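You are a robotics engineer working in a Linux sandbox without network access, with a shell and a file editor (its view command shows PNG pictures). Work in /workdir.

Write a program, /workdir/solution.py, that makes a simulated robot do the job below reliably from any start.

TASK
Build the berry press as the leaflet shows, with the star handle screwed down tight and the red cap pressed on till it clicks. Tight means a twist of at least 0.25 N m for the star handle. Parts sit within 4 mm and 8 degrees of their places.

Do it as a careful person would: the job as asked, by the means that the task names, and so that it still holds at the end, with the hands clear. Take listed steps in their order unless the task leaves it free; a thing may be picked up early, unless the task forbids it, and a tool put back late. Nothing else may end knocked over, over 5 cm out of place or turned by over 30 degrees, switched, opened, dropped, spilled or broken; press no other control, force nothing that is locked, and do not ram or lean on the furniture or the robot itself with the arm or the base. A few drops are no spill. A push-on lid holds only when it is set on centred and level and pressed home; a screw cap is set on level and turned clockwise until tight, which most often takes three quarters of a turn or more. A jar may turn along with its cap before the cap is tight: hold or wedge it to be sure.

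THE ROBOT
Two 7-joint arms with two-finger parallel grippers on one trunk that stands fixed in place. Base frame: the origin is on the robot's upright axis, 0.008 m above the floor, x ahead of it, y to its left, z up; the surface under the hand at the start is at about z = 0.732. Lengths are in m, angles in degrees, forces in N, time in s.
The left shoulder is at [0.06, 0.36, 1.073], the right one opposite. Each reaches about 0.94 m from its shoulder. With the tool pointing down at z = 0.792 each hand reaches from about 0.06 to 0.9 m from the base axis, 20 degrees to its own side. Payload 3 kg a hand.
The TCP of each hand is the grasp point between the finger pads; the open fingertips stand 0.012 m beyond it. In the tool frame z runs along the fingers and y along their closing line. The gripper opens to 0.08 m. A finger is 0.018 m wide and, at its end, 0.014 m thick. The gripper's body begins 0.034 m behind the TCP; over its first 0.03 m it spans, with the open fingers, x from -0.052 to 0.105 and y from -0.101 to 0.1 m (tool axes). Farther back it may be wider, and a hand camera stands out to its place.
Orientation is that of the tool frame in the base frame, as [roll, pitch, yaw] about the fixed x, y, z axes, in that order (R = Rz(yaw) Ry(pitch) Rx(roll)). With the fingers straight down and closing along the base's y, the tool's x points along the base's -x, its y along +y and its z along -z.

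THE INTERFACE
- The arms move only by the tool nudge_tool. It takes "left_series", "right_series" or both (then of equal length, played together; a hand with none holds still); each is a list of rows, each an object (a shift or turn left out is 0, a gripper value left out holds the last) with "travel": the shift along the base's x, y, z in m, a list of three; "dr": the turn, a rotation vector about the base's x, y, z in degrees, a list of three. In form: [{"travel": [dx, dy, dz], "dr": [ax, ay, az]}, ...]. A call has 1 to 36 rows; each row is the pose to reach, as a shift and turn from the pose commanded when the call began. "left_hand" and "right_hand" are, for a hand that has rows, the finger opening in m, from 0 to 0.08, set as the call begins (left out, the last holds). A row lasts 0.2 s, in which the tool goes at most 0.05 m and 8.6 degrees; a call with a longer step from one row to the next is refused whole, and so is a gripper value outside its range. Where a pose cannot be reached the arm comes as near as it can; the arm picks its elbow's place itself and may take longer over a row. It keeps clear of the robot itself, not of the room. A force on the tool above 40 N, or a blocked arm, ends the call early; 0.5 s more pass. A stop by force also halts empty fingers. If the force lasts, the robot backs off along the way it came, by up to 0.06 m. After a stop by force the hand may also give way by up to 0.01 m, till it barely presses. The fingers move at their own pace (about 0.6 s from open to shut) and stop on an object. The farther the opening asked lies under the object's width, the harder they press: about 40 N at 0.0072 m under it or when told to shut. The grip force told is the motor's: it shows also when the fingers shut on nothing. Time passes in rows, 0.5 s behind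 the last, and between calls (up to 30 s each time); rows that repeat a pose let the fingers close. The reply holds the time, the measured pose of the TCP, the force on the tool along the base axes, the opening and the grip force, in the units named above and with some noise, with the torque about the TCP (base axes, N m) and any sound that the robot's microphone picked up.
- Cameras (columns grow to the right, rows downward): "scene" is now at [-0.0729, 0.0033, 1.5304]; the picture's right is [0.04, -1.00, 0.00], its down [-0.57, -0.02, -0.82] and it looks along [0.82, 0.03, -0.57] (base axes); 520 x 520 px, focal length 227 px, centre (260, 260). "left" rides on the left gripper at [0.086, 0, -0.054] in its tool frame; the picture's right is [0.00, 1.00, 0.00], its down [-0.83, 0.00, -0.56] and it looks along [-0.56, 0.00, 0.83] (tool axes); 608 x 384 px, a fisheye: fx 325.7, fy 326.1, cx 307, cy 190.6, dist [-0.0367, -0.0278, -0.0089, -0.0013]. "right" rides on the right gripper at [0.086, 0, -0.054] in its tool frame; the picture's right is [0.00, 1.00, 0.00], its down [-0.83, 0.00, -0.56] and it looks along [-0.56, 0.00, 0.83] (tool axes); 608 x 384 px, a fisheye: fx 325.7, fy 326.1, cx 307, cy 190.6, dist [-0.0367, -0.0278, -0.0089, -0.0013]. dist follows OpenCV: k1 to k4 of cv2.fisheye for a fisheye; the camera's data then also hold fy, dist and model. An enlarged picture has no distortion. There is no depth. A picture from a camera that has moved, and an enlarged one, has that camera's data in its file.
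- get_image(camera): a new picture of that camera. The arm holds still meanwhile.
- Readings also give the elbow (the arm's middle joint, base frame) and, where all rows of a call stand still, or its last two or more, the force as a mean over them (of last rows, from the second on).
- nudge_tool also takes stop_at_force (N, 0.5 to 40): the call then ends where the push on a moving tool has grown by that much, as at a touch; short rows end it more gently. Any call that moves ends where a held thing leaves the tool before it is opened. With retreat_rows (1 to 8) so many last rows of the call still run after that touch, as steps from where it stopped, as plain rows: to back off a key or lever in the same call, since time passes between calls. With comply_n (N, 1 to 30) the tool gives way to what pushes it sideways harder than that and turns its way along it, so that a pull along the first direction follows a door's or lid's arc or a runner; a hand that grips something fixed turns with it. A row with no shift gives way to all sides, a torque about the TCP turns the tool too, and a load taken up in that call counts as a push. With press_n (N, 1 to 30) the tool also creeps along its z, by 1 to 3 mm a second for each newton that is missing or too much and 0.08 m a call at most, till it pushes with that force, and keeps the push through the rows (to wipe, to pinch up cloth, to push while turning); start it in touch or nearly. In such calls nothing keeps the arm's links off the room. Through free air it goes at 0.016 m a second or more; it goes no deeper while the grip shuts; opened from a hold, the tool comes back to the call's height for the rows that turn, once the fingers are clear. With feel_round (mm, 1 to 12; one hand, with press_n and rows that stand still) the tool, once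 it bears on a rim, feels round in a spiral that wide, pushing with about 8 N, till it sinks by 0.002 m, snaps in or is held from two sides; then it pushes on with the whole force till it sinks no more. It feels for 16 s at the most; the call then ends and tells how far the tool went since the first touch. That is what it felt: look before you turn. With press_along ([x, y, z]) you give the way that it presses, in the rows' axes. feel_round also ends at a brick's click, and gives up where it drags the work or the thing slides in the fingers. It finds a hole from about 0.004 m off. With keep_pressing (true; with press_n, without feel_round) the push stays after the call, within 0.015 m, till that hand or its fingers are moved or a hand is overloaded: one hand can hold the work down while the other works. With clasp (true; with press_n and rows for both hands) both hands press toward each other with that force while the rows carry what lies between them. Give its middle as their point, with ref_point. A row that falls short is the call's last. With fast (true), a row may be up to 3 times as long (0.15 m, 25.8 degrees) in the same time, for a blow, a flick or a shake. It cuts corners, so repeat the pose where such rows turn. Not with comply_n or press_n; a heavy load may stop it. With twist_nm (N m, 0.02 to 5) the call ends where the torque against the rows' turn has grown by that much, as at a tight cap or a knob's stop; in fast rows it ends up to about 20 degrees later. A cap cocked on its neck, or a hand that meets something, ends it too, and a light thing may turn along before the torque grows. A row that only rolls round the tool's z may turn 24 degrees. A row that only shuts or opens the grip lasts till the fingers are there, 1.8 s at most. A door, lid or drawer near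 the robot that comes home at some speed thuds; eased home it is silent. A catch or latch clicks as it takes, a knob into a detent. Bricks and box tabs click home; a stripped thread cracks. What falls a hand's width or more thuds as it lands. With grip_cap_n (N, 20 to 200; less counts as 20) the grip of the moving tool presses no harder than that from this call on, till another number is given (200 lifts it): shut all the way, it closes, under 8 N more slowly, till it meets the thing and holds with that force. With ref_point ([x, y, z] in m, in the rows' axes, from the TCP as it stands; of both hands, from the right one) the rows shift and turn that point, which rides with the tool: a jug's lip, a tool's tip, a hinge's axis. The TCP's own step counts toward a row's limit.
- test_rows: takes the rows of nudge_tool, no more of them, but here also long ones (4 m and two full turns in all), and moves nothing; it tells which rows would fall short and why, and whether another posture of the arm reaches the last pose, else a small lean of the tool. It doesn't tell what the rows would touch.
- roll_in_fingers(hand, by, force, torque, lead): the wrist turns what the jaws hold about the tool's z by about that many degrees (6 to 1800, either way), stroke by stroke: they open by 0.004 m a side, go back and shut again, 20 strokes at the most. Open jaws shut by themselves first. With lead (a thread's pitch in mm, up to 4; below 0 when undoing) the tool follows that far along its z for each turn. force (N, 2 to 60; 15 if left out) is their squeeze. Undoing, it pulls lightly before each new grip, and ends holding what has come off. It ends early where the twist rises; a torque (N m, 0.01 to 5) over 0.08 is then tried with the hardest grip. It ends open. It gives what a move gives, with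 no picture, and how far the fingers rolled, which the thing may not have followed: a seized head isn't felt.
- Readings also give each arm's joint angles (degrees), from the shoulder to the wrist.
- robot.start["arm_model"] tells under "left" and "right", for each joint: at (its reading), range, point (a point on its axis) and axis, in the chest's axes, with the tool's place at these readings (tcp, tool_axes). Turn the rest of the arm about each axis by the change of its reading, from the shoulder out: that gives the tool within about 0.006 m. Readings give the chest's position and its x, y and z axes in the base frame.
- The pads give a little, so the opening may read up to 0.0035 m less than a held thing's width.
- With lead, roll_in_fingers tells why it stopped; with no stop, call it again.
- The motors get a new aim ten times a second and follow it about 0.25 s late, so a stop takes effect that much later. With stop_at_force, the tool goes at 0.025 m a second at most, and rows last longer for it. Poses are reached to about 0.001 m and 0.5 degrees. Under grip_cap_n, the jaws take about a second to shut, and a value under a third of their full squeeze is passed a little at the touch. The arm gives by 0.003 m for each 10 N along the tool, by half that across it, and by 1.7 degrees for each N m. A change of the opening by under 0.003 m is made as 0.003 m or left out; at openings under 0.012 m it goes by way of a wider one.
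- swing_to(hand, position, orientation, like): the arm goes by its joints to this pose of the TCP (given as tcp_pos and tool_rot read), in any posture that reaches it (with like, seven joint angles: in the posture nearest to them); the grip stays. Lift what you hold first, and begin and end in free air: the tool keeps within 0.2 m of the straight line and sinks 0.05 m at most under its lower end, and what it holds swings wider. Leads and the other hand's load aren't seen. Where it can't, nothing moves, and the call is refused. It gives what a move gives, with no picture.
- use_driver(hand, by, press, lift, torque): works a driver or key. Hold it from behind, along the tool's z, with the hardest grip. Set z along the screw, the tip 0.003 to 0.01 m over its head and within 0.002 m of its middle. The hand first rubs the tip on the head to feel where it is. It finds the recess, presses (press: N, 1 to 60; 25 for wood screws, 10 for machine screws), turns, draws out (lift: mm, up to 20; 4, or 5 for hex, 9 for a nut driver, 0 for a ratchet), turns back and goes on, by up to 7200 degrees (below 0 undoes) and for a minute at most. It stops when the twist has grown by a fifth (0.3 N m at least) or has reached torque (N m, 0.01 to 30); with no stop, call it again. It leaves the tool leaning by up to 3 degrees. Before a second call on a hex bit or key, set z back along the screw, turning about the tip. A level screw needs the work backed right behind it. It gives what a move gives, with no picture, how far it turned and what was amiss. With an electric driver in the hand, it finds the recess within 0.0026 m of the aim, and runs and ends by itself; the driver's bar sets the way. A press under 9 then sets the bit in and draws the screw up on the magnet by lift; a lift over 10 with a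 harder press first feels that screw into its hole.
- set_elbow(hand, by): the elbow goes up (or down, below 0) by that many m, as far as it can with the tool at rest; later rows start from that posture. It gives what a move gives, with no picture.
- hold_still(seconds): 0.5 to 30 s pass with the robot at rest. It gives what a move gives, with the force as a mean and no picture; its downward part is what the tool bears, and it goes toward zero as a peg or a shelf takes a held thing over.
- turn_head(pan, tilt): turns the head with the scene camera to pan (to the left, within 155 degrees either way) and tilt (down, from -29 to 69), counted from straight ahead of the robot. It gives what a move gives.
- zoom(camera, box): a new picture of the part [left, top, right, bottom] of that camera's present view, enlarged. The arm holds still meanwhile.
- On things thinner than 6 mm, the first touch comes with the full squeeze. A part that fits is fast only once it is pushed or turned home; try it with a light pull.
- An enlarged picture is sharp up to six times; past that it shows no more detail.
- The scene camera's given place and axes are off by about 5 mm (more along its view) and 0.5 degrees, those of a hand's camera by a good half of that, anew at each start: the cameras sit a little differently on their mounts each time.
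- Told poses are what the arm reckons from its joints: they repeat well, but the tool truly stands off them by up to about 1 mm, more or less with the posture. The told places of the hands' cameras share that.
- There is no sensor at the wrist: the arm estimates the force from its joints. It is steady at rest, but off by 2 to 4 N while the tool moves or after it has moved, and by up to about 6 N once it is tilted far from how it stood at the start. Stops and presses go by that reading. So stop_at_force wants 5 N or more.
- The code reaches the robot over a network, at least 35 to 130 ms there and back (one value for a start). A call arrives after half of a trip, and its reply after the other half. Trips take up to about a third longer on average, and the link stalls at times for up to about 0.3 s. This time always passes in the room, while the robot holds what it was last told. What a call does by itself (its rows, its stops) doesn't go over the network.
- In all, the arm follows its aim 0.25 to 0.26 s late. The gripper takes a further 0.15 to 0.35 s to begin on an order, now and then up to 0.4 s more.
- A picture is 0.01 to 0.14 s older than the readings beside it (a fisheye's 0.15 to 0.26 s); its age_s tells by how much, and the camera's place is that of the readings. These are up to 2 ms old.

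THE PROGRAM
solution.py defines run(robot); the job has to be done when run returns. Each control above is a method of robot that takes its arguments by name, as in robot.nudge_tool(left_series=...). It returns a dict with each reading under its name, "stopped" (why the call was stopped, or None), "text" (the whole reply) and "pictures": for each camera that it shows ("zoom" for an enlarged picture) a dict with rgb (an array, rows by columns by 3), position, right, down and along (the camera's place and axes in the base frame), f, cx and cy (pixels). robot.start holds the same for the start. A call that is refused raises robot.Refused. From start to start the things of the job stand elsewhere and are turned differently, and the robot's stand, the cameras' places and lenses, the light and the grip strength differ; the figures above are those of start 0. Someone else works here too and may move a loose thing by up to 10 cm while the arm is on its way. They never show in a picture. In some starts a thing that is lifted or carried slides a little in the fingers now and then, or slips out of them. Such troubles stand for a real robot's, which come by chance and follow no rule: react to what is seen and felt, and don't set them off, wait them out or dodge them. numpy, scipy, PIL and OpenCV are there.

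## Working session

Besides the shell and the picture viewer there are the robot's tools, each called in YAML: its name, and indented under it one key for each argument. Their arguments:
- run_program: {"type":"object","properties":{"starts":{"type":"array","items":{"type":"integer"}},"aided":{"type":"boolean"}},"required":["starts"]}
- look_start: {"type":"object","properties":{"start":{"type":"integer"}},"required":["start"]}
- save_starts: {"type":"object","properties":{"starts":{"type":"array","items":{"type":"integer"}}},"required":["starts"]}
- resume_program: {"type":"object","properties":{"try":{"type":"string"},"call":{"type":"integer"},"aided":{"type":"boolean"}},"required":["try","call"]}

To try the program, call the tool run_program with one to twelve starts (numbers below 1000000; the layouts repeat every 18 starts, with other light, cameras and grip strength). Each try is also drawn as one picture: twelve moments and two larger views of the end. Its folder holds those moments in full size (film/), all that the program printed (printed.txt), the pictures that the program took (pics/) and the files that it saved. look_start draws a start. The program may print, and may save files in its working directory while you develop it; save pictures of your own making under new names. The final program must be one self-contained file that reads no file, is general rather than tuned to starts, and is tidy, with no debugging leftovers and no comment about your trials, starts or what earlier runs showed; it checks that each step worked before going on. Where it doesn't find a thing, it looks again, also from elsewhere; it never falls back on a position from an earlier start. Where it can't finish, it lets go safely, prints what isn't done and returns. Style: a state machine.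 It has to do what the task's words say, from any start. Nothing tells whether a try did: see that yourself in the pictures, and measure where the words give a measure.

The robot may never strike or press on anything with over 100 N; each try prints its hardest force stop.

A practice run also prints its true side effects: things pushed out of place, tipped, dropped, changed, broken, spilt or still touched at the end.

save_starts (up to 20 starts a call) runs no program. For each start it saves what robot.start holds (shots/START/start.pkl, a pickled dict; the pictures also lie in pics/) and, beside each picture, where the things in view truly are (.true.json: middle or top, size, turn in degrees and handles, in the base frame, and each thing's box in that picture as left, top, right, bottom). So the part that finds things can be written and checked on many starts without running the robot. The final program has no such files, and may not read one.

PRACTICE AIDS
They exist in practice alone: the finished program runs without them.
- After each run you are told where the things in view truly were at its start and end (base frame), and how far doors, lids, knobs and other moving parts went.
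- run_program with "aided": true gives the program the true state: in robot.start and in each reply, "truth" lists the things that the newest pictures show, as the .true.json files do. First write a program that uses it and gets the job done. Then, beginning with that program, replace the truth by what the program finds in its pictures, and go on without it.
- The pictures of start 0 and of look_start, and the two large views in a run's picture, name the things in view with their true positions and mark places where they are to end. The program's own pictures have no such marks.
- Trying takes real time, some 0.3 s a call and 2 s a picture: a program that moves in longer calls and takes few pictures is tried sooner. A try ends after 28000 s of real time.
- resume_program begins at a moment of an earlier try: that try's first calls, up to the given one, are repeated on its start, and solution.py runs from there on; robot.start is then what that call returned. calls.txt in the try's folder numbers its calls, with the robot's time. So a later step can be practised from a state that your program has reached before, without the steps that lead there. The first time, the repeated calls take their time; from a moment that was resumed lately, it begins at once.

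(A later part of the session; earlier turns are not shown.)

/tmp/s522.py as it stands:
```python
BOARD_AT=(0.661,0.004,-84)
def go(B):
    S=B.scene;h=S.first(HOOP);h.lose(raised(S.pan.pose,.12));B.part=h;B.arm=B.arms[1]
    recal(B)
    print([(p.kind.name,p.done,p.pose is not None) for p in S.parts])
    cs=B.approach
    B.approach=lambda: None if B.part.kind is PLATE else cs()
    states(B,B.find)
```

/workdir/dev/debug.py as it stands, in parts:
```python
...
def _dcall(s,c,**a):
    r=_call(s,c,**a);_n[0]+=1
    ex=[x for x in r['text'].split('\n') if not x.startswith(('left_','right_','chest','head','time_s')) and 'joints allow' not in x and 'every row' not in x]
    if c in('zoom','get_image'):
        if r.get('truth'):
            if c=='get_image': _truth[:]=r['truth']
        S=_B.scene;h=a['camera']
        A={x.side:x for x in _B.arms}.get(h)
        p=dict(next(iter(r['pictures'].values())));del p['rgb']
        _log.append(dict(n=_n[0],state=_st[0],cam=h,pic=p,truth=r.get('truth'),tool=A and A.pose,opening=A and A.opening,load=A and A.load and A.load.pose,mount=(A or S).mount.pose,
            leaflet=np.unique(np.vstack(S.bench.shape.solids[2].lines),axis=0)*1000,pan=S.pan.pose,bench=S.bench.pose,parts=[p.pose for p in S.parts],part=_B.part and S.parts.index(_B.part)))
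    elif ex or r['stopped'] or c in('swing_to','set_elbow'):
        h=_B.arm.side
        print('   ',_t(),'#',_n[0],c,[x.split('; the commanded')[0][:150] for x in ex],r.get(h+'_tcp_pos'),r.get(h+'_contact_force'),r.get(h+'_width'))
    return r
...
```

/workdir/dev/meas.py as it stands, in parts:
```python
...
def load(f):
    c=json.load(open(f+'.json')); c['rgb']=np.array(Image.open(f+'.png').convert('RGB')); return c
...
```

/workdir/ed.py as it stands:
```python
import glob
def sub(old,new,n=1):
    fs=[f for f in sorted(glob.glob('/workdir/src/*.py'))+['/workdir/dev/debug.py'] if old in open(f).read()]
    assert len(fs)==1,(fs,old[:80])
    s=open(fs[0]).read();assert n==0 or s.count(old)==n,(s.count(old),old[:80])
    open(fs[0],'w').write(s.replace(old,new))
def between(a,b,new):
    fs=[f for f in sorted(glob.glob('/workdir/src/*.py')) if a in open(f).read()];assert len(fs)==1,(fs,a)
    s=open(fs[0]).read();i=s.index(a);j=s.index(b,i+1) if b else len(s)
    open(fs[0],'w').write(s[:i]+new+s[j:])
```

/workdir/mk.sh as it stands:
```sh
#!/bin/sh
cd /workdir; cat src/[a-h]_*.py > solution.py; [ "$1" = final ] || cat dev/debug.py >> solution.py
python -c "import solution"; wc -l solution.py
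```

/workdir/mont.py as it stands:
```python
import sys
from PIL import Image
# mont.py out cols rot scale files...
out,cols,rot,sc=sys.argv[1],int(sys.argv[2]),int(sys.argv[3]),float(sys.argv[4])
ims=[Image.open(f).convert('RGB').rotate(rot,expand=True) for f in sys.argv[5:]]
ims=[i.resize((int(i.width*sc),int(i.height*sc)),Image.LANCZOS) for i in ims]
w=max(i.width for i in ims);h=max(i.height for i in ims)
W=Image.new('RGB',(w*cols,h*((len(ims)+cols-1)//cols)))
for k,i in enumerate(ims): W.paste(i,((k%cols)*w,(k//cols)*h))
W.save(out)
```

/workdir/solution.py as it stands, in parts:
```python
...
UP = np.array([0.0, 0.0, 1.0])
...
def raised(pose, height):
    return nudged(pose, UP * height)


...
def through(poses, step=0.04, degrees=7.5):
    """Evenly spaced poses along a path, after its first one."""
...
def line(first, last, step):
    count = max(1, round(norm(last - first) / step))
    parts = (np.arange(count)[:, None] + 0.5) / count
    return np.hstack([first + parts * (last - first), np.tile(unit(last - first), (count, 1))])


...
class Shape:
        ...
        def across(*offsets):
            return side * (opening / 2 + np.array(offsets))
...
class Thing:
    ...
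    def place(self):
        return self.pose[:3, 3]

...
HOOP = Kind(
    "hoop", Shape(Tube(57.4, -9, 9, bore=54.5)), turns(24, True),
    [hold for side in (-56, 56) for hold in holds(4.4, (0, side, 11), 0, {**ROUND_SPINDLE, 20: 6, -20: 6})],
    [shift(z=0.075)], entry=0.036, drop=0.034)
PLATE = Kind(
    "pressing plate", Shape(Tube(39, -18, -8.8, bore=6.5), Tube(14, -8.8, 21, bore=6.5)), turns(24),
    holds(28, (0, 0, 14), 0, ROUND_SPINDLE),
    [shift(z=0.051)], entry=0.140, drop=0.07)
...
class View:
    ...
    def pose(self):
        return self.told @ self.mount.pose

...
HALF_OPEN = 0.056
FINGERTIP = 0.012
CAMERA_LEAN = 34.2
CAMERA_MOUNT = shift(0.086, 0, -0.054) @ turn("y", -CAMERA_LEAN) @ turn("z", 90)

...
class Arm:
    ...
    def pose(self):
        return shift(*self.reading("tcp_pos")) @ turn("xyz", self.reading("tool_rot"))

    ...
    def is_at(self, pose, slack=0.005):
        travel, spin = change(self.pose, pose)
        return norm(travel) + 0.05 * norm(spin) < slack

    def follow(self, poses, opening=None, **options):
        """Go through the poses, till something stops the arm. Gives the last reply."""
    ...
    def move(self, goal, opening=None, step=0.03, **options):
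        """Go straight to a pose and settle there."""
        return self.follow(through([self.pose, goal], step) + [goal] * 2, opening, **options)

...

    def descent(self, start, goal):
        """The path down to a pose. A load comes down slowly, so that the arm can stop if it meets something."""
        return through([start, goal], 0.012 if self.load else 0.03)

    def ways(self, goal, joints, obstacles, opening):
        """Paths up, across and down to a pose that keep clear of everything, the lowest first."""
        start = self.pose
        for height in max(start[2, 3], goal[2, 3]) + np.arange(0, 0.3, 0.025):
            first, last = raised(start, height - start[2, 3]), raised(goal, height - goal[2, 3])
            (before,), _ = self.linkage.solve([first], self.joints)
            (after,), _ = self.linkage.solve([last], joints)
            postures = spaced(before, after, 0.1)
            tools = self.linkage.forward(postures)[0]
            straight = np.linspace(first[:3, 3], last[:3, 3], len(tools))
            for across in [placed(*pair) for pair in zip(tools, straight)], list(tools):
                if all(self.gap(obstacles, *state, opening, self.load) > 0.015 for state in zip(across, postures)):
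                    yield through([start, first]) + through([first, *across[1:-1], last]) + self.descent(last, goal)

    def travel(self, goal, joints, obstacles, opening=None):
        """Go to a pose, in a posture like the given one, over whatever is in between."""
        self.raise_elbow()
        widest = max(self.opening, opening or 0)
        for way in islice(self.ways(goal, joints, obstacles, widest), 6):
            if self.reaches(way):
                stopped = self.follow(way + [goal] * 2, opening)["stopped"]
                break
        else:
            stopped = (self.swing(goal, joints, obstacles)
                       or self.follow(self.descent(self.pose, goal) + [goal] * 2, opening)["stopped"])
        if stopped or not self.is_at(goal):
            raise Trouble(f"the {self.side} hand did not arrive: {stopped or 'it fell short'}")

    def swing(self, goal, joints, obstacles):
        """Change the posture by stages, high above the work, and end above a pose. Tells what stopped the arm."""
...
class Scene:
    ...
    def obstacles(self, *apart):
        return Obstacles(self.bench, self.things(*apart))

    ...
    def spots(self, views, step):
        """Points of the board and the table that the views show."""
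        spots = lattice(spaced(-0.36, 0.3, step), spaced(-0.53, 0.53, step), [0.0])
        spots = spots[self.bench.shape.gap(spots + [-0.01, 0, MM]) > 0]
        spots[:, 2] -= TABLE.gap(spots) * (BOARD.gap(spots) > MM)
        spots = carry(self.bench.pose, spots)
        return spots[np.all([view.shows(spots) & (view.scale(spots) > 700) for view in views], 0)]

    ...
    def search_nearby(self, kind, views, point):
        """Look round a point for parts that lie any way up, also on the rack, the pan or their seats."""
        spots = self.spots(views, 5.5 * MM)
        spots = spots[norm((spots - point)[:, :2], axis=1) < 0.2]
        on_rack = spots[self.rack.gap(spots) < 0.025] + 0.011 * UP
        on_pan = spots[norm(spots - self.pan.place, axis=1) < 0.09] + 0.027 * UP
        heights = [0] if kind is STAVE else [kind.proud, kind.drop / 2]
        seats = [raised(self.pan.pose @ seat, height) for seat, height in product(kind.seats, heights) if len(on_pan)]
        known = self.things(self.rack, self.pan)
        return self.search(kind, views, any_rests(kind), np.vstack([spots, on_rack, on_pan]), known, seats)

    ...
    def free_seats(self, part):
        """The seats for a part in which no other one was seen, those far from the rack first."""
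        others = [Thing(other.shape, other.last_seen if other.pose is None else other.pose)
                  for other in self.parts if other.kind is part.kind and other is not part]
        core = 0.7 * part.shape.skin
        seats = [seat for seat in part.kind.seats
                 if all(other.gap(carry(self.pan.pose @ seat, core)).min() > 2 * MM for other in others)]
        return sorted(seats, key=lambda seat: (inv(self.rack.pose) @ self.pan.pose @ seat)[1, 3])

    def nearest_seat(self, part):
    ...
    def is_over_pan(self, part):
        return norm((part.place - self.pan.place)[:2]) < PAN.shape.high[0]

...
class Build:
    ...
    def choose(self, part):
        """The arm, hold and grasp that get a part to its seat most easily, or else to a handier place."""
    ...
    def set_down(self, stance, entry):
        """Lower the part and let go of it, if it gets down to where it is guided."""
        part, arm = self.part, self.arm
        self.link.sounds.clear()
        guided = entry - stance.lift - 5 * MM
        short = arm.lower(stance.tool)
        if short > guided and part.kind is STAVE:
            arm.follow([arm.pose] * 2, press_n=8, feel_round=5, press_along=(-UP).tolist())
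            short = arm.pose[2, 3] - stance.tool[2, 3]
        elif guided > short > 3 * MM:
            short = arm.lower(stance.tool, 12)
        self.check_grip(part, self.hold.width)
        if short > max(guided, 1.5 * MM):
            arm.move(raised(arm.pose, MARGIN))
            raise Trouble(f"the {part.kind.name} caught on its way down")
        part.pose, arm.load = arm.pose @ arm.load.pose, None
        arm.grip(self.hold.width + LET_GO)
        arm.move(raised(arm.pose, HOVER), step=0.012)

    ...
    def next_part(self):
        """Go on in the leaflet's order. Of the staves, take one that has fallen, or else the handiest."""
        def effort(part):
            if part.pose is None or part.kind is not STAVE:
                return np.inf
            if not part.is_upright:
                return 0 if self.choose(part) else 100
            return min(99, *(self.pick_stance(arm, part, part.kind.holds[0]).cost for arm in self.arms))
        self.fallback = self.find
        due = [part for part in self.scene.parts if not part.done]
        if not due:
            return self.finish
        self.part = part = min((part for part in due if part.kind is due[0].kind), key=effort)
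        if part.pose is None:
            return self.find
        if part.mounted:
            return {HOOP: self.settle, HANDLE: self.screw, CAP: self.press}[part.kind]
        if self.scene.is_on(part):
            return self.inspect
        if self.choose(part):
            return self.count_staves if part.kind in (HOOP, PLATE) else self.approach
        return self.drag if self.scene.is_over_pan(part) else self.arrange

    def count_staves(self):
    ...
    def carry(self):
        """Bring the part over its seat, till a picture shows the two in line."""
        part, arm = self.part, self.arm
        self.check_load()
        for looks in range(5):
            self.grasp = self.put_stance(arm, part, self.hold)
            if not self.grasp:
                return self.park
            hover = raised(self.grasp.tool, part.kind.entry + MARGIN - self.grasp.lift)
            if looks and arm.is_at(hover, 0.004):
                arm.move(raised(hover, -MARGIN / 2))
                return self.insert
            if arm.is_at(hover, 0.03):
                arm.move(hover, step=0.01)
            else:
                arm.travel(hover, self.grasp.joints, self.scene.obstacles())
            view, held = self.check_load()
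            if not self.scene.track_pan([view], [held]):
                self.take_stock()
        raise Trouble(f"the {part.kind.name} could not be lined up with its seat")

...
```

resume_program:
  try: "064_start522"
  call: 490
  aided: true

```text
start 522: the program ran to its end; ended at 5441 s after 1136 calls; force stops 1, the hardest at 52 N; side effects: none; picture: runs/066_start522/film.png
truly, at the start (base frame, m): berry press pan middle [0.654, 0.003, 0.84], turned -84.0 degrees; oak stave middle [0.695, 0.153, 0.8], turned -84.0 degrees; oak stave middle [0.69, 0.205, 0.8], turned -84.0 degrees; oak stave middle [0.685, 0.257, 0.8], turned -84.0 degrees; oak stave middle [0.679, 0.308, 0.8], turned -84.0 degrees; oak stave middle [0.596, 0.143, 0.8], turned -84.0 degrees; oak stave middle [0.591, 0.195, 0.8], turned -84.0 degrees; oak stave middle [0.585, 0.246, 0.8], turned -84.0 degrees; oak stave middle [0.58, 0.298, 0.8], turned -84.0 degrees; basket hoop middle [0.734, -0.169, 0.764], turned -84.0 degrees; pressing plate middle [0.742, -0.358, 0.776], turned -84.0 degrees; spacer block middle [0.625, -0.408, 0.773], turned 82.0 degrees; thrust washer middle [0.616, -0.198, 0.76], turned 47.0 degrees; star handle middle [0.586, -0.315, 0.767], turned 3.0 degrees; spindle cap middle [0.532, 0.273, 0.765], turned -131.0 degrees; press parts board middle [0.661, 0.004, 0.757], turned -84.0 degrees
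truly, at the end (base frame, m): berry press pan middle [0.651, -0.003, 0.84], turned -78.0 degrees; oak stave middle [0.707, 0.009, 0.812], turned -168.0 degrees; oak stave middle [0.688, 0.038, 0.812], turned -123.0 degrees; oak stave middle [0.653, 0.042, 0.812], turned -78.0 degrees; oak stave middle [0.626, 0.023, 0.812], turned -33.0 degrees; oak stave middle [0.617, -0.01, 0.812], turned 12.0 degrees; oak stave middle [0.636, -0.036, 0.813], turned 57.0 degrees; oak stave middle [0.701, -0.026, 0.812], turned -33.0 degrees; oak stave middle [0.671, -0.055, 0.812], turned 104.0 degrees; basket hoop middle [0.634, -0.008, 0.838], turned -77.0 degrees; pressing plate middle [0.742, -0.358, 0.776], turned -84.0 degrees; spacer block middle [0.625, -0.409, 0.773], turned 82.0 degrees; thrust washer middle [0.616, -0.198, 0.76], turned 47.0 degrees; star handle middle [0.586, -0.315, 0.767], turned 3.0 degrees; spindle cap middle [0.532, 0.273, 0.765], turned -131.0 degrees
```

```bash
cd /workdir && ./mk.sh final; grep -v ' fit ' runs/065_start522/printed.txt | sed -E 's/\[[-0-9 ]*\] w/w/' | cut -c1-150 | head -70
```

```text
1852 solution.pygrep: runs/065_start522/printed.txt: No such file or directory
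```

```bash
cd /workdir; ls -d runs/06[5-9]*; grep -v ' fit ' runs/066_start522/printed.txt | grep -v -E 'set_elbow|RECOVER' | sed -E 's/\[[-0-9 ]*\] w [0-9.]* cpu [0-9]*//' | cut -c1-140 | head -90
```

```text
runs/066_start522
cal 0.6625090043249307
[('stave', True, True), ('stave', True, True), ('stave', True, True), ('stave', True, True), ('stave', True, True), ('stave', True, True), (
938.7 # 539 FIND hoop r  
962.2 # 557 COUNT_STAVES hoop l  
count: [81, 81, 71, 73, 67, 72, 76, 16] eye [ -78.7 -107.   370.5] doubt 1
count_staves: the stave is not where it should be
994.3 # 568 FIND hoop l  
999.4 # 581 FIND stave l  
1021.7 # 600 APPROACH stave r  
1067.8 # 608 PICK stave l  cost 0.79 lift 2 hold 162
pick: the hand met something on its way to the stave
1075.9 # 612 FIND stave l  
1081.2 # 625 APPROACH stave l  
<lambda>: there is no way to take the stave
1105.9 # 631 FIND stave l  
1115.2 # 645 DRAG stave l  
drag: neither arm gets there
1124.3 # 647 FIND stave l  
1144.0 # 666 APPROACH stave r  
1189.5 # 674 PICK stave l  cost 1.30 lift 3 hold 238
pick: the stave is not in the fingers
1200.2 # 679 FIND stave l  
1225.2 # 700 DRAG stave r  
    1270.7 # 705 nudge_tool ['stopped in row 22 (left hand): the force on the tool changed by as much as was asked'] [0.6717, -0.0533, 0.865
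drag: the stave had to be slid into the open
1280.0 # 708 FIND stave l  
1685.3 # 795 APPROACH stave l  
1723.7 # 801 PICK stave l  cost 0.30 lift 0 hold 4
pick: the stave is not in the fingers
1733.7 # 806 FIND stave l  
1850.4 # 842 APPROACH stave l  
    1888.3 # 847 nudge_tool ['stops so far: 1, the hardest at 52 N', 'stopped in row 8 (left hand): the force on the tool passed its limit a
<lambda>: the left hand did not arrive: stopped in row 8 (left hand): the force on the tool passed its limit at 52 N (the readings are from 
    1890.3 # 848 nudge_tool ['stops so far: 1, the hardest at 52 N'] [0.6558, -0.0256, 0.9423] [0.5, 0.2, 1.0] 0.0437
    1891.6 # 849 nudge_tool ['stops so far: 1, the hardest at 52 N'] [0.656, -0.0255, 0.9926] [0.6, 0.7, -0.4] 0.0437
1891.6 # 849 FIND stave l  
    1897.7 # 851 nudge_tool ['stops so far: 1, the hardest at 52 N'] [0.4198, 0.4998, 1.0697] [0.5, -0.3, -1.0] 0.0437
    1906.3 # 864 nudge_tool ['stops so far: 1, the hardest at 52 N'] [0.6287, 0.032, 0.9353] [-2.1, -0.9, -1.5] 0.0801
    1911.1 # 867 nudge_tool ['stops so far: 1, the hardest at 52 N'] [0.6225, -0.0833, 0.9575] [1.2, 1.2, -1.1] 0.0801
    1945.2 # 870 nudge_tool ['stops so far: 1, the hardest at 52 N'] [0.7466, -0.0661, 0.9566] [-2.2, -1.3, -2.3] 0.0801
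    1948.7 # 873 nudge_tool ['stops so far: 1, the hardest at 52 N'] [0.7168, -0.1147, 0.9576] [0.4, -0.6, -3.7] 0.0801
    1982.1 # 876 nudge_tool ['stops so far: 1, the hardest at 52 N'] [0.4744, -0.0555, 0.9353] [-2.9, -1.6, -1.9] 0.0801
    1989.0 # 879 nudge_tool ['stops so far: 1, the hardest at 52 N'] [0.4861, -0.1758, 0.9572] [1.8, -0.2, -1.4] 0.0801
    1991.0 # 880 nudge_tool ['stops so far: 1, the hardest at 52 N'] [0.4865, -0.1913, 0.9573] [1.0, 0.9, -0.9] 0.0801
    2026.5 # 883 nudge_tool ['stops so far: 1, the hardest at 52 N'] [0.4204, -0.5005, 1.0699] [-1.3, -0.3, -0.1] 0.0801
    2032.0 # 885 nudge_tool ['stops so far: 1, the hardest at 52 N'] [0.7758, 0.2353, 0.9356] [-1.1, 0.1, 3.6] 0.0798
    2039.0 # 888 nudge_tool ['stops so far: 1, the hardest at 52 N'] [0.7049, 0.1595, 0.9574] [1.0, 0.4, -0.4] 0.0798
    2041.5 # 889 nudge_tool ['stops so far: 1, the hardest at 52 N'] [0.6911, 0.1437, 0.9566] [0.6, 1.3, -0.8] 0.0798
    2078.2 # 892 nudge_tool ['stops so far: 1, the hardest at 52 N'] [0.5613, 0.1904, 0.9569] [0.1, -1.2, 1.3] 0.0798
    2080.3 # 893 nudge_tool ['stops so far: 1, the hardest at 52 N'] [0.5354, 0.2005, 0.9352] [0.0, -0.5, 3.6] 0.0798
    2087.3 # 896 nudge_tool ['stops so far: 1, the hardest at 52 N'] [0.4943, 0.1283, 0.9678] [0.7, 0.5, -1.9] 0.0798
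    2089.4 # 897 nudge_tool ['stops so far: 1, the hardest at 52 N'] [0.4879, 0.1162, 0.9667] [0.2, 1.3, -0.3] 0.0798
    2126.1 # 900 nudge_tool ['stops so far: 1, the hardest at 52 N'] [0.4196, 0.5003, 1.0704] [0.0, 0.9, -1.3] 0.0798
    2130.9 # 902 nudge_tool ['stops so far: 1, the hardest at 52 N'] [0.8011, -0.3164, 0.9567] [-2.6, -1.3, -1.8] 0.0801
    2135.4 # 905 nudge_tool ['stops so far: 1, the hardest at 52 N'] [0.7452, -0.3733, 0.9574] [0.1, -1.2, -2.9] 0.0801
    2165.1 # 908 nudge_tool ['stops so far: 1, the hardest at 52 N'] [0.5505, -0.3048, 0.9357] [-3.6, -1.1, -1.0] 0.0801
    2171.9 # 911 nudge_tool ['stops so far: 1, the hardest at 52 N'] [0.5001, -0.4152, 0.9572] [1.5, -0.4, -3.1] 0.0801
    2173.9 # 912 nudge_tool ['stops so far: 1, the hardest at 52 N'] [0.4931, -0.429, 0.9569] [0.4, 0.3, -2.0] 0.0801
    2210.0 # 915 nudge_tool ['stops so far: 1, the hardest at 52 N'] [0.4209, -0.5, 1.0703] [-0.2, -0.4, -1.0] 0.0801
    2215.4 # 917 nudge_tool ['stops so far: 1, the hardest at 52 N'] [0.714, 0.4986, 0.9353] [-1.3, 0.0, 3.0] 0.0798
    2222.3 # 920 nudge_tool ['stops so far: 1, the hardest at 52 N'] [0.6767, 0.3925, 0.9578] [1.4, 0.1, -1.1] 0.0798
    2224.7 # 921 nudge_tool ['stops so far: 1, the hardest at 52 N'] [0.6708, 0.374, 0.9569] [0.9, 2.0, -1.4] 0.0798
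    2261.3 # 924 nudge_tool ['stops so far: 1, the hardest at 52 N'] [0.4934, 0.4549, 0.9563] [0.3, -0.2, 2.6] 0.0798
    2263.5 # 925 nudge_tool ['stops so far: 1, the hardest at 52 N'] [0.4571, 0.4719, 0.9361] [-0.9, 0.3, 3.4] 0.0798
    2270.4 # 928 nudge_tool ['stops so far: 1, the hardest at 52 N'] [0.5026, 0.4099, 0.9575] [0.7, 1.3, 0.8] 0.0798
    2272.4 # 929 nudge_tool ['stops so far: 1, the hardest at 52 N'] [0.5085, 0.4027, 0.9581] [-0.3, 0.8, -0.3] 0.0798
2272.4 # 930 APPROACH stave l  
    2308.2 # 932 nudge_tool ['stops so far: 1, the hardest at 52 N'] [0.6079, 0.276, 0.9034] [-1.1, -0.3, -0.4] 0.0798
<lambda>: the stave is not where it should be
    2309.9 # 934 nudge_tool ['stops so far: 1, the hardest at 52 N'] [0.6078, 0.2761, 0.9034] [-1.1, -0.4, -0.4] 0.0798
    2311.3 # 935 nudge_tool ['stops so far: 1, the hardest at 52 N'] [0.6077, 0.276, 0.9536] [-1.9, 0.1, 0.3] 0.0798
2311.3 # 935 FIND stave l  
    2314.7 # 937 nudge_tool ['stops so far: 1, the hardest at 52 N'] [0.4204, 0.5003, 1.0697] [0.4, -0.1, -0.4] 0.0798
    2324.2 # 950 nudge_tool ['stops so far: 1, the hardest at 52 N'] [0.5785, 0.1933, 0.9673] [0.1, 0.0, 0.7] 0.0798
    2325.2 # 951 nudge_tool ['stops so far: 1, the hardest at 52 N'] [0.5796, 0.1931, 0.9673] [-0.3, -0.2, 0.2] 0.0798
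    2329.4 # 954 nudge_tool ['stops so far: 1, the hardest at 52 N'] [0.5513, 0.1007, 0.9355] [1.0, 2.5, -0.9] 0.0798
    2364.3 # 957 nudge_tool ['stops so far: 1, the hardest at 52 N'] [0.487, 0.1173, 0.9677] [-0.6, 0.7, 0.0] 0.0798
    2369.4 # 960 nudge_tool ['stops so far: 1, the hardest at 52 N'] [0.4412, 0.0332, 0.9353] [0.3, 2.0, -0.1] 0.0798
    2404.3 # 963 nudge_tool ['stops so far: 1, the hardest at 52 N'] [0.6979, 0.1721, 0.9566] [-0.7, 0.7, 1.9] 0.0798
    2409.2 # 966 nudge_tool ['stops so far: 1, the hardest at 52 N'] [0.7185, 0.0948, 0.9575] [1.3, 0.9, -0.7] 0.0798
2409.2 # 967 APPROACH stave l  
    2442.2 # 969 nudge_tool ['stops so far: 1, the hardest at 52 N'] [0.6446, 0.2919, 0.9074] [0.9, 0.3, -0.8] 0.0798
    2445.2 # 972 nudge_tool ['stops so far: 1, the hardest at 52 N'] [0.6843, 0.2157, 0.88] [0.8, 0.9, -0.9] 0.0367
<lambda>: the stave is not where it should be
    2447.4 # 974 nudge_tool ['stops so far: 1, the hardest at 52 N'] [0.6843, 0.2158, 0.88] [0.8, 0.8, -0.9] 0.0437
    2448.8 # 975 nudge_tool ['stops so far: 1, the hardest at 52 N'] [0.6843, 0.2161, 0.93] [0.0, 1.0, -1.2] 0.0437
2448.8 # 975 FIND stave l  
    2455.4 # 977 nudge_tool ['stops so far: 1, the hardest at 52 N'] [0.4202, 0.5003, 1.0704] [0.6, 0.3, 0.2] 0.0437
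    2456.2 # 978 nudge_tool ['stops so far: 1, the hardest at 52 N'] [0.4194, 0.5004, 1.069] [0.1, 0.6, -0.7] 0.0437
    2465.6 # 991 nudge_tool ['stops so far: 1, the hardest at 52 N'] [0.6445, 0.2648, 0.9575] [0.0, -0.3, 0.9] 0.0798
```

```bash
cd /workdir && sed -i "s/and 'every row' not in x\]/and 'every row' not in x and 'stops so far' not in x]/" dev/debug.py && cat > dev/at.py <<'E'
"""at.py RUN cols scale CALL... : montage of the hand views at (or next after) those calls"""
import sys,pickle,glob,json,subprocess,numpy as np
run='/workdir/runs/'+sys.argv[1];log=[l for l in pickle.load(open(run+'/log.pkl','rb')) if l['cam']!='scene'];pics={}
for j in sorted(glob.glob(run+'/pics/*.json')):
    if 'true' in j or 'zoom' in j or 'scene' in j: continue
    pics.setdefault(tuple(np.round(json.load(open(j))['position'],4)),j[:-4]+'png')
L=[next(l for l in log if l['n']>=int(c)) for c in sys.argv[4:]];print([(l['n'],l['state']) for l in L])
subprocess.run(['python','/workdir/mont.py','/workdir/a.png',sys.argv[2],'180',sys.argv[3]]+[pics[tuple(np.round(l['pic']['position'],4))] for l in L])
E
python dev/at.py 066_start522 3 0.75 558 563 585 606 800 844; grep -E '^[a-z_<>]+: |Not done' runs/066_start522/printed.txt | cut -c1-80 | uniq -c
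```

```text
[(560, 'count_staves'), (563, 'count_staves'), (596, 'find'), (608, 'approach'), (801, 'approach'), (845, 'approach')]
      1 count: [81, 81, 71, 73, 67, 72, 76, 16] eye [ -78.7 -107.   370.5] doubt 1
      1 count_staves: the stave is not where it should be
      1 pick: the hand met something on its way to the stave
      1 <lambda>: there is no way to take the stave
      1 drag: neither arm gets there
      1 pick: the stave is not in the fingers
      1 drag: the stave had to be slid into the open
      1 pick: the stave is not in the fingers
      1 <lambda>: the left hand did not arrive: stopped in row 8 (left hand): the force 
     11 <lambda>: the stave is not where it should be
      1 Not done: stave, hoop, pressing plate, spacer, washer, star handle, red cap
```

View /workdir/a.png

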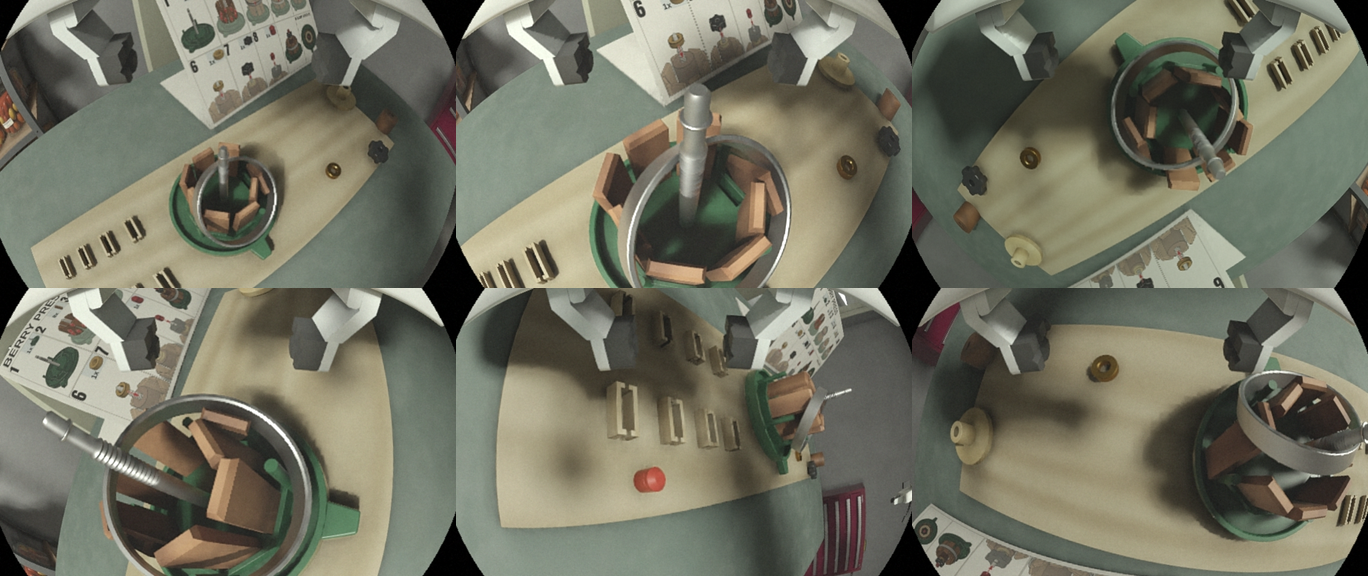

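```bash
cd /workdir && cat > /tmp/e.py <<'E'
from ed import *
sub('''    def descent(self, start, goal):
        """The path down to a pose. A load comes down slowly, so that the arm can stop if it meets something."""
        return through([start, goal], 0.012 if self.load else 0.03)

''','')
sub('''                    yield through([start, first]) + through([first, *across[1:-1], last]) + self.descent(last, goal)
''','''                    yield through([start, first]) + through([first, *across[1:-1], last]) + through([last, goal], SLOW)
''')
sub('''            stopped = (self.swing(goal, joints, obstacles)
                       or self.follow(self.descent(self.pose, goal) + [goal] * 2, opening)["stopped"])
''','''            stopped = self.swing(goal, joints, obstacles) or self.move(goal, opening, SLOW)["stopped"]
''')
sub('''FINGERTIP = 0.012
''','''FINGERTIP = 0.012
SLOW = 0.012    # a row short enough for the arm to stop in time if it meets something
''')
sub('step=0.012)','step=SLOW)',2)
sub('''        if self.choose(part):
            return self.count_staves if part.kind in (HOOP, PLATE) else self.approach
        return self.drag if self.scene.is_over_pan(part) else self.arrange
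''','''        if self.scene.is_over_pan(part):
            return self.approach if self.choose(part) else self.drag
        if not self.choose(part):
            return self.arrange
        return self.count_staves if part.kind in (HOOP, PLATE) else self.approach
''')
sub('''        """Bring the part over its seat, till a picture shows the two in line."""
''','''        """Bring the part over its seat, at first clear above the staves, till a picture shows the two in line."""
''')
sub('for looks in range(5):','for looks in range(7):')
sub('''            if looks and arm.is_at(hover, 0.004):
''','''            clear = raised(hover, max(0, self.scene.pan.place[2] + 0.16 - (hover @ arm.load.pose)[2, 3]))
            if looks and arm.is_at(hover, 0.004):
''')
sub('''            else:
                arm.travel(hover, self.grasp.joints, self.scene.obstacles())
            view, held''','''            elif arm.is_at(clear, 0.03):
                arm.follow(through([arm.pose, clear, hover], SLOW) + [hover] * 2)
            else:
                arm.travel(clear, self.grasp.joints, self.scene.obstacles())
            view, held''')
sub('''        return sorted(seats, key=lambda seat: (inv(self.rack.pose) @ self.pan.pose @ seat)[1, 3])
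''','''        return sorted(seats, key=lambda seat: (inv(self.rack.pose) @ self.pan.pose @ seat)[:2, 3] @ (-0.2, 1))
''')
sub('''        on_pan = spots[norm(spots - self.pan.place, axis=1) < 0.09] + 0.027 * UP
''','''        under_pan = spots[norm(spots - self.pan.place, axis=1) < 0.09]
        on_pan = np.vstack([under_pan + height * UP for height in (0.012, 0.027)])
''')
E
PYTHONPATH=. python /tmp/e.py; ./mk.sh final; awk 'length>120' solution.py; timeout 500 python dev/dry.py 0 1 5 13 17 521 55; sed -i 's/^def go(B):/def go(B):\n    B.TRIES=9/' /tmp/s522.py; python dev/mkres2.py 490 /tmp/s522.py
```

```text
1854 solution.py
  0 [0.89 0.89] [0. 0.] 0 1s | l0:0.6/1.0/1 l4:0.5/1.5/1 l4:0.6/1.5/1 l0:0.7/1.1/1 l4:1.0/1.0/1 l4:0.7/0.8/1 l4:1.1/1.2/6 l0:1.3/1.6/1 r4:0.7/1.0/32 clasp [0.7, 0.7] r0:0.7/1.1/34 r0:0.5/1.1/5 r0:0.6/1.1/1 r3:0.3/0.5/9 l3:0.4/0.5/3 clasp [0.7, 0.7] 22
  1 [0.96 0.96] [0. 0.] 0 1s | l4:0.8/0.9/1 l4:0.8/1.4/6 l4:0.9/1.3/1 l4:0.9/1.0/1 l4:0.8/1.1/1 l4:0.9/1.1/6 l0:1.3/2.1/1 l0:1.8/1.8/1 r0:1.0/1.2/32 clasp [0.8, 0.9] r0:1.2/1.4/34 r0:0.7/1.3/5 r0:0.7/1.3/1 r0:0.6/1.3/9 l3:0.3/0.6/3 clasp [0.9, 0.8] 15
  5 [1.57 1.57] [0. 0.] 0 1s | l4:0.7/1.0/1 l4:0.9/1.7/6 l4:0.7/1.3/1 l4:0.7/1.0/1 l4:0.8/1.0/1 r0:1.0/0.9/1 r0:1.5/0.9/1 l4:0.9/1.1/6 r4:0.8/1.0/32 clasp [0.6, 0.6] r0:0.6/1.0/34 r0:0.5/1.0/5 r0:0.5/1.0/1 r3:0.3/0.5/9 l3:0.8/0.6/3 clasp [0.6, 0.6] 23
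 13 [0.92 0.92] [0. 0.] 0 2s | l4:0.7/1.0/1 l4:0.7/1.0/6 l4:0.7/1.6/1 l0:0.9/1.0/1 l0:1.4/0.9/1 l4:1.3/1.5/1 l4:1.1/0.8/1 l4:1.1/1.3/6 l4:1.4/0.9/32 clasp [0.6, 0.9] r0:0.8/1.3/34 r0:0.7/1.2/5 r0:0.5/1.2/1 r2:0.4/0.8/9 l3:0.2/0.3/3 clasp [0.6, 0.9] 18
 17 [1.28 1.28] [0. 0.] 0 2s | l0:0.8/1.0/1 l4:0.6/1.3/1 l0:0.8/0.9/1 l4:0.7/1.3/1 l4:0.9/1.1/1 l0:1.5/0.9/1 l4:1.0/1.5/1 l0:1.5/0.9/1 l4:1.2/0.9/32 clasp [0.6, 0.7] l0:1.8/1.0/34 l0:0.8/1.0/5 r0:0.8/1.3/1 r2:0.5/0.8/9 l3:0.5/0.3/3 clasp [0.6, 0.7] 23
521 [5.31 5.31] [0. 0.] 0 2s | l4:0.7/2.2/1 l4:0.7/3.6/1 r4:0.8/0.8/1 r4:1.0/0.9/6 r4:0.8/0.9/6 r0:1.1/0.8/1 r4:0.9/1.0/6 r0:1.4/0.9/1 r4:0.7/0.9/32 clasp [0.6, 0.9] r0:0.8/0.9/34 r0:0.6/0.9/5 r0:1.2/0.9/1 r3:0.5/0.5/9 r3:0.6/0.3/3 clasp [0.6, 0.9] 27
 55 [0.9 0.9] [0. 0.] 0 1s | l4:0.8/1.0/1 l4:0.8/1.1/6 l4:0.8/1.8/1 l4:0.8/1.1/1 l4:0.9/0.9/1 l0:1.3/1.4/1 l0:1.4/1.0/1 l0:1.3/1.5/1 l4:1.3/1.0/32 clasp [0.8, 1.2] r0:1.3/2.1/36 l0:0.7/1.1/5 l0:1.1/1.0/1 l0:1.4/0.8/9 l3:0.3/0.5/3 clasp [0.8, 1.2] 15
```

resume_program:
  try: "064_start522"
  call: 490
  aided: true

```text
start 522: the program ran to its end; ended at 1509 s after 320 calls; force stops 0; side effects: none; picture: runs/067_start522/film.png
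truly, at the start (base frame, m): berry press pan middle [0.654, 0.003, 0.84], turned -84.0 degrees; oak stave middle [0.695, 0.153, 0.8], turned -84.0 degrees; oak stave middle [0.69, 0.205, 0.8], turned -84.0 degrees; oak stave middle [0.685, 0.257, 0.8], turned -84.0 degrees; oak stave middle [0.679, 0.308, 0.8], turned -84.0 degrees; oak stave middle [0.596, 0.143, 0.8], turned -84.0 degrees; oak stave middle [0.591, 0.195, 0.8], turned -84.0 degrees; oak stave middle [0.585, 0.246, 0.8], turned -84.0 degrees; oak stave middle [0.58, 0.298, 0.8], turned -84.0 degrees; basket hoop middle [0.734, -0.169, 0.764], turned -84.0 degrees; pressing plate middle [0.742, -0.358, 0.776], turned -84.0 degrees; spacer block middle [0.625, -0.408, 0.773], turned 82.0 degrees; thrust washer middle [0.616, -0.198, 0.76], turned 47.0 degrees; star handle middle [0.586, -0.315, 0.767], turned 3.0 degrees; spindle cap middle [0.532, 0.273, 0.765], turned -131.0 degrees; press parts board middle [0.661, 0.004, 0.757], turned -84.0 degrees
truly, at the end (base frame, m): berry press pan middle [0.654, 0.003, 0.84], turned -84.0 degrees; oak stave middle [0.71, 0.009, 0.812], turned -174.0 degrees; oak stave middle [0.694, 0.039, 0.812], turned -129.0 degrees; oak stave middle [0.661, 0.051, 0.812], turned -84.0 degrees; oak stave middle [0.631, 0.033, 0.812], turned -39.0 degrees; oak stave middle [0.62, 0.0, 0.812], turned 6.0 degrees; oak stave middle [0.637, -0.031, 0.812], turned 51.0 degrees; oak stave middle [0.702, -0.025, 0.812], turned -39.0 degrees; oak stave middle [0.671, -0.042, 0.812], turned -84.0 degrees; basket hoop middle [0.667, 0.005, 0.83], turned -145.0 degrees; pressing plate middle [0.742, -0.358, 0.776], turned -84.0 degrees; spacer block middle [0.625, -0.409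, 0.773], turned 82.0 degrees; thrust washer middle [0.616, -0.198, 0.76], turned 47.0 degrees; star handle middle [0.586, -0.315, 0.767], turned 3.0 degrees; spindle cap middle [0.532, 0.273, 0.765], turned -131.0 degrees; press parts board middle [0.661, 0.004, 0.757], turned -84.0 degrees
```

```bash
cd /workdir && ./mk.sh final; cat > l.sh <<'E'
#!/bin/sh
# state log of a run (default: the newest)
r=${1:-$(ls -t runs | head -1)}; echo $r
grep -v ' fit ' runs/$r/printed.txt | grep -v -E 'set_elbow|RECOVER|^ *$' | sed -E 's/\[[-0-9 ]*\] w [0-9.]* cpu [0-9]*//; s/^[0-9.]* //' | cut -c1-${2:-130}
E
chmod +x l.sh; ./l.sh | head -70
```

```text
1854 solution.py
067_start522
cal 0.6890956238727822
[('stave', True, True), ('stave', True, True), ('stave', True, True), ('stave', True, True), ('stave', True, True), ('stave', True
# 539 FIND hoop r  
# 557 APPROACH hoop l  
# 563 PICK hoop l  cost 0.99 lift 3 hold 4
# 568 PARK hoop l  
park: the hoop needs another grip
# 575 FIND hoop l  
# 588 COUNT_STAVES hoop l  
count: [54, 84, 69, 71, 67, 76, 76, -20] eye [ -14.4 -130.7  369.8] doubt 1
count_staves: the stave is not where it should be
# 599 FIND hoop l  
# 612 FIND stave l  
# 644 APPROACH stave r  
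<lambda>: there is no way to take the stave
# 650 FIND stave r  
# 664 DRAG stave r  
   1214.1 # 668 nudge_tool ['stopped in row 21 (right hand): the force on the tool changed by as much as was asked'] [0.6558, -0.0
drag: the stave had to be slid into the open
# 671 FIND stave r  
# 692 APPROACH stave r  
# 702 PICK stave l  cost 1.24 lift 2 hold 0
# 706 CARRY stave l  
# 713 INSERT stave l  cost 1.29 lift 9 hold -1
# 716 INSPECT stave l  
     misfit [0.5 0.8 0.3] | 0 2 -0 2 -2 0 0 -1
# 722 COUNT_STAVES hoop l  
count: [81, 86, 78, 72, 74, 72, 71, 86] eye [ -78.4 -106.2  369.7] doubt 0
# 725 APPROACH hoop l  
# 732 PICK hoop l  cost 0.11 lift 0 hold 4
# 736 CARRY hoop l  
# 743 INSERT hoop l  cost 2.66 lift 34 hold -1
# 746 INSPECT hoop l  
     misfit [ 5.6 25.6  2.9] hoop d6@163 z101 t3 | -3 -3 -0 1 1 0 -2 -3
# 752 SETTLE hoop l  
     misfit [ 2.6 -0.1  0.8] hoop d3@222 z75 t0 | -3 -3 -3 -3 0 0 -1 -2
     misfit [1.9 2.8 2.1] hoop d1@119 z77 t2 | -3 0 -3 -3 0 0 0 0
     misfit [1.5 0.8 0.3] hoop d1@119 z75 t0 | 0 0 -3 -3 0 -0 0 -1
# 805 COUNT_STAVES pressing plate l  
count: [43, 47, 41, 41, 52, 52, 52, 59] eye [ 59.2  25.8 409.8] doubt 0
```

```bash
cd /workdir && ls && cat mk.sh q.sh l.sh p.sh m.sh && wc -l src/*.py solution.py
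```

```text
a.png
all.png
b.png
dev
ed.py
exlib.py
h.png
k.png
l.sh
m.sh
mk.sh
mont.py
p.png
p.sh
pics
q.sh
runs
s.png
shots
solution.py
src
start0
tab.py
tab.txt
tab2.py
tab3.py
w.png
#!/bin/sh
cd /workdir; cat src/[a-h]_*.py > solution.py; [ "$1" = final ] || cat dev/debug.py >> solution.py
python -c "import solution"; wc -l solution.py
#!/bin/sh
# short log
grep -E '^[a-z_]+: |Not done|Traceback|DROP|PICK|PARK|misfit|force on the tool [^c]|Error' runs/$1/printed.txt | grep -v 'injected' | sed -E 's/\[[-0-9 ]*\] w [0-9.]* cpu [0-9]*//; s/^[0-9.]* //; s/; the commanded.*//; s/ +misfit (\[[^]]*\]).*/  OK \1/; s/stopped in row [0-9]* .[a-z]* hand.: //' | cut -c1-${2:-130} | uniq -c | sed 's/^ *1 //;s/^ *//'
#!/bin/sh
# state log of a run (default: the newest)
r=${1:-$(ls -t runs | head -1)}; echo $r
grep -v ' fit ' runs/$r/printed.txt | grep -v -E 'set_elbow|RECOVER|^ *$' | sed -E 's/\[[-0-9 ]*\] w [0-9.]* cpu [0-9]*//; s/^[0-9.]* //' | cut -c1-${2:-130}
#!/bin/sh
# p.sh run [from] [lines]
sed 's/ *$//' runs/$1/printed.txt | tail -n +${2:-1} | head -${3:-400} | cut -c1-${4:-230}
#!/bin/bash
# m.sh RUN cols scale n...
r=$1;c=$2;s=$3;shift 3;f=""
for n in "$@"; do f="$f $(ls runs/$r/pics/${n}_*.png | head -1)"; done
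python mont.py a.png $c 180 $s $f
   108 src/a_head.py
   132 src/b_shapes.py
   174 src/c_parts.py
   269 src/d_vision.py
    72 src/e_kin.py
   243 src/f_arm.py
   225 src/g_scene.py
   631 src/h_build.py
  1854 solution.py
  3708 total
```

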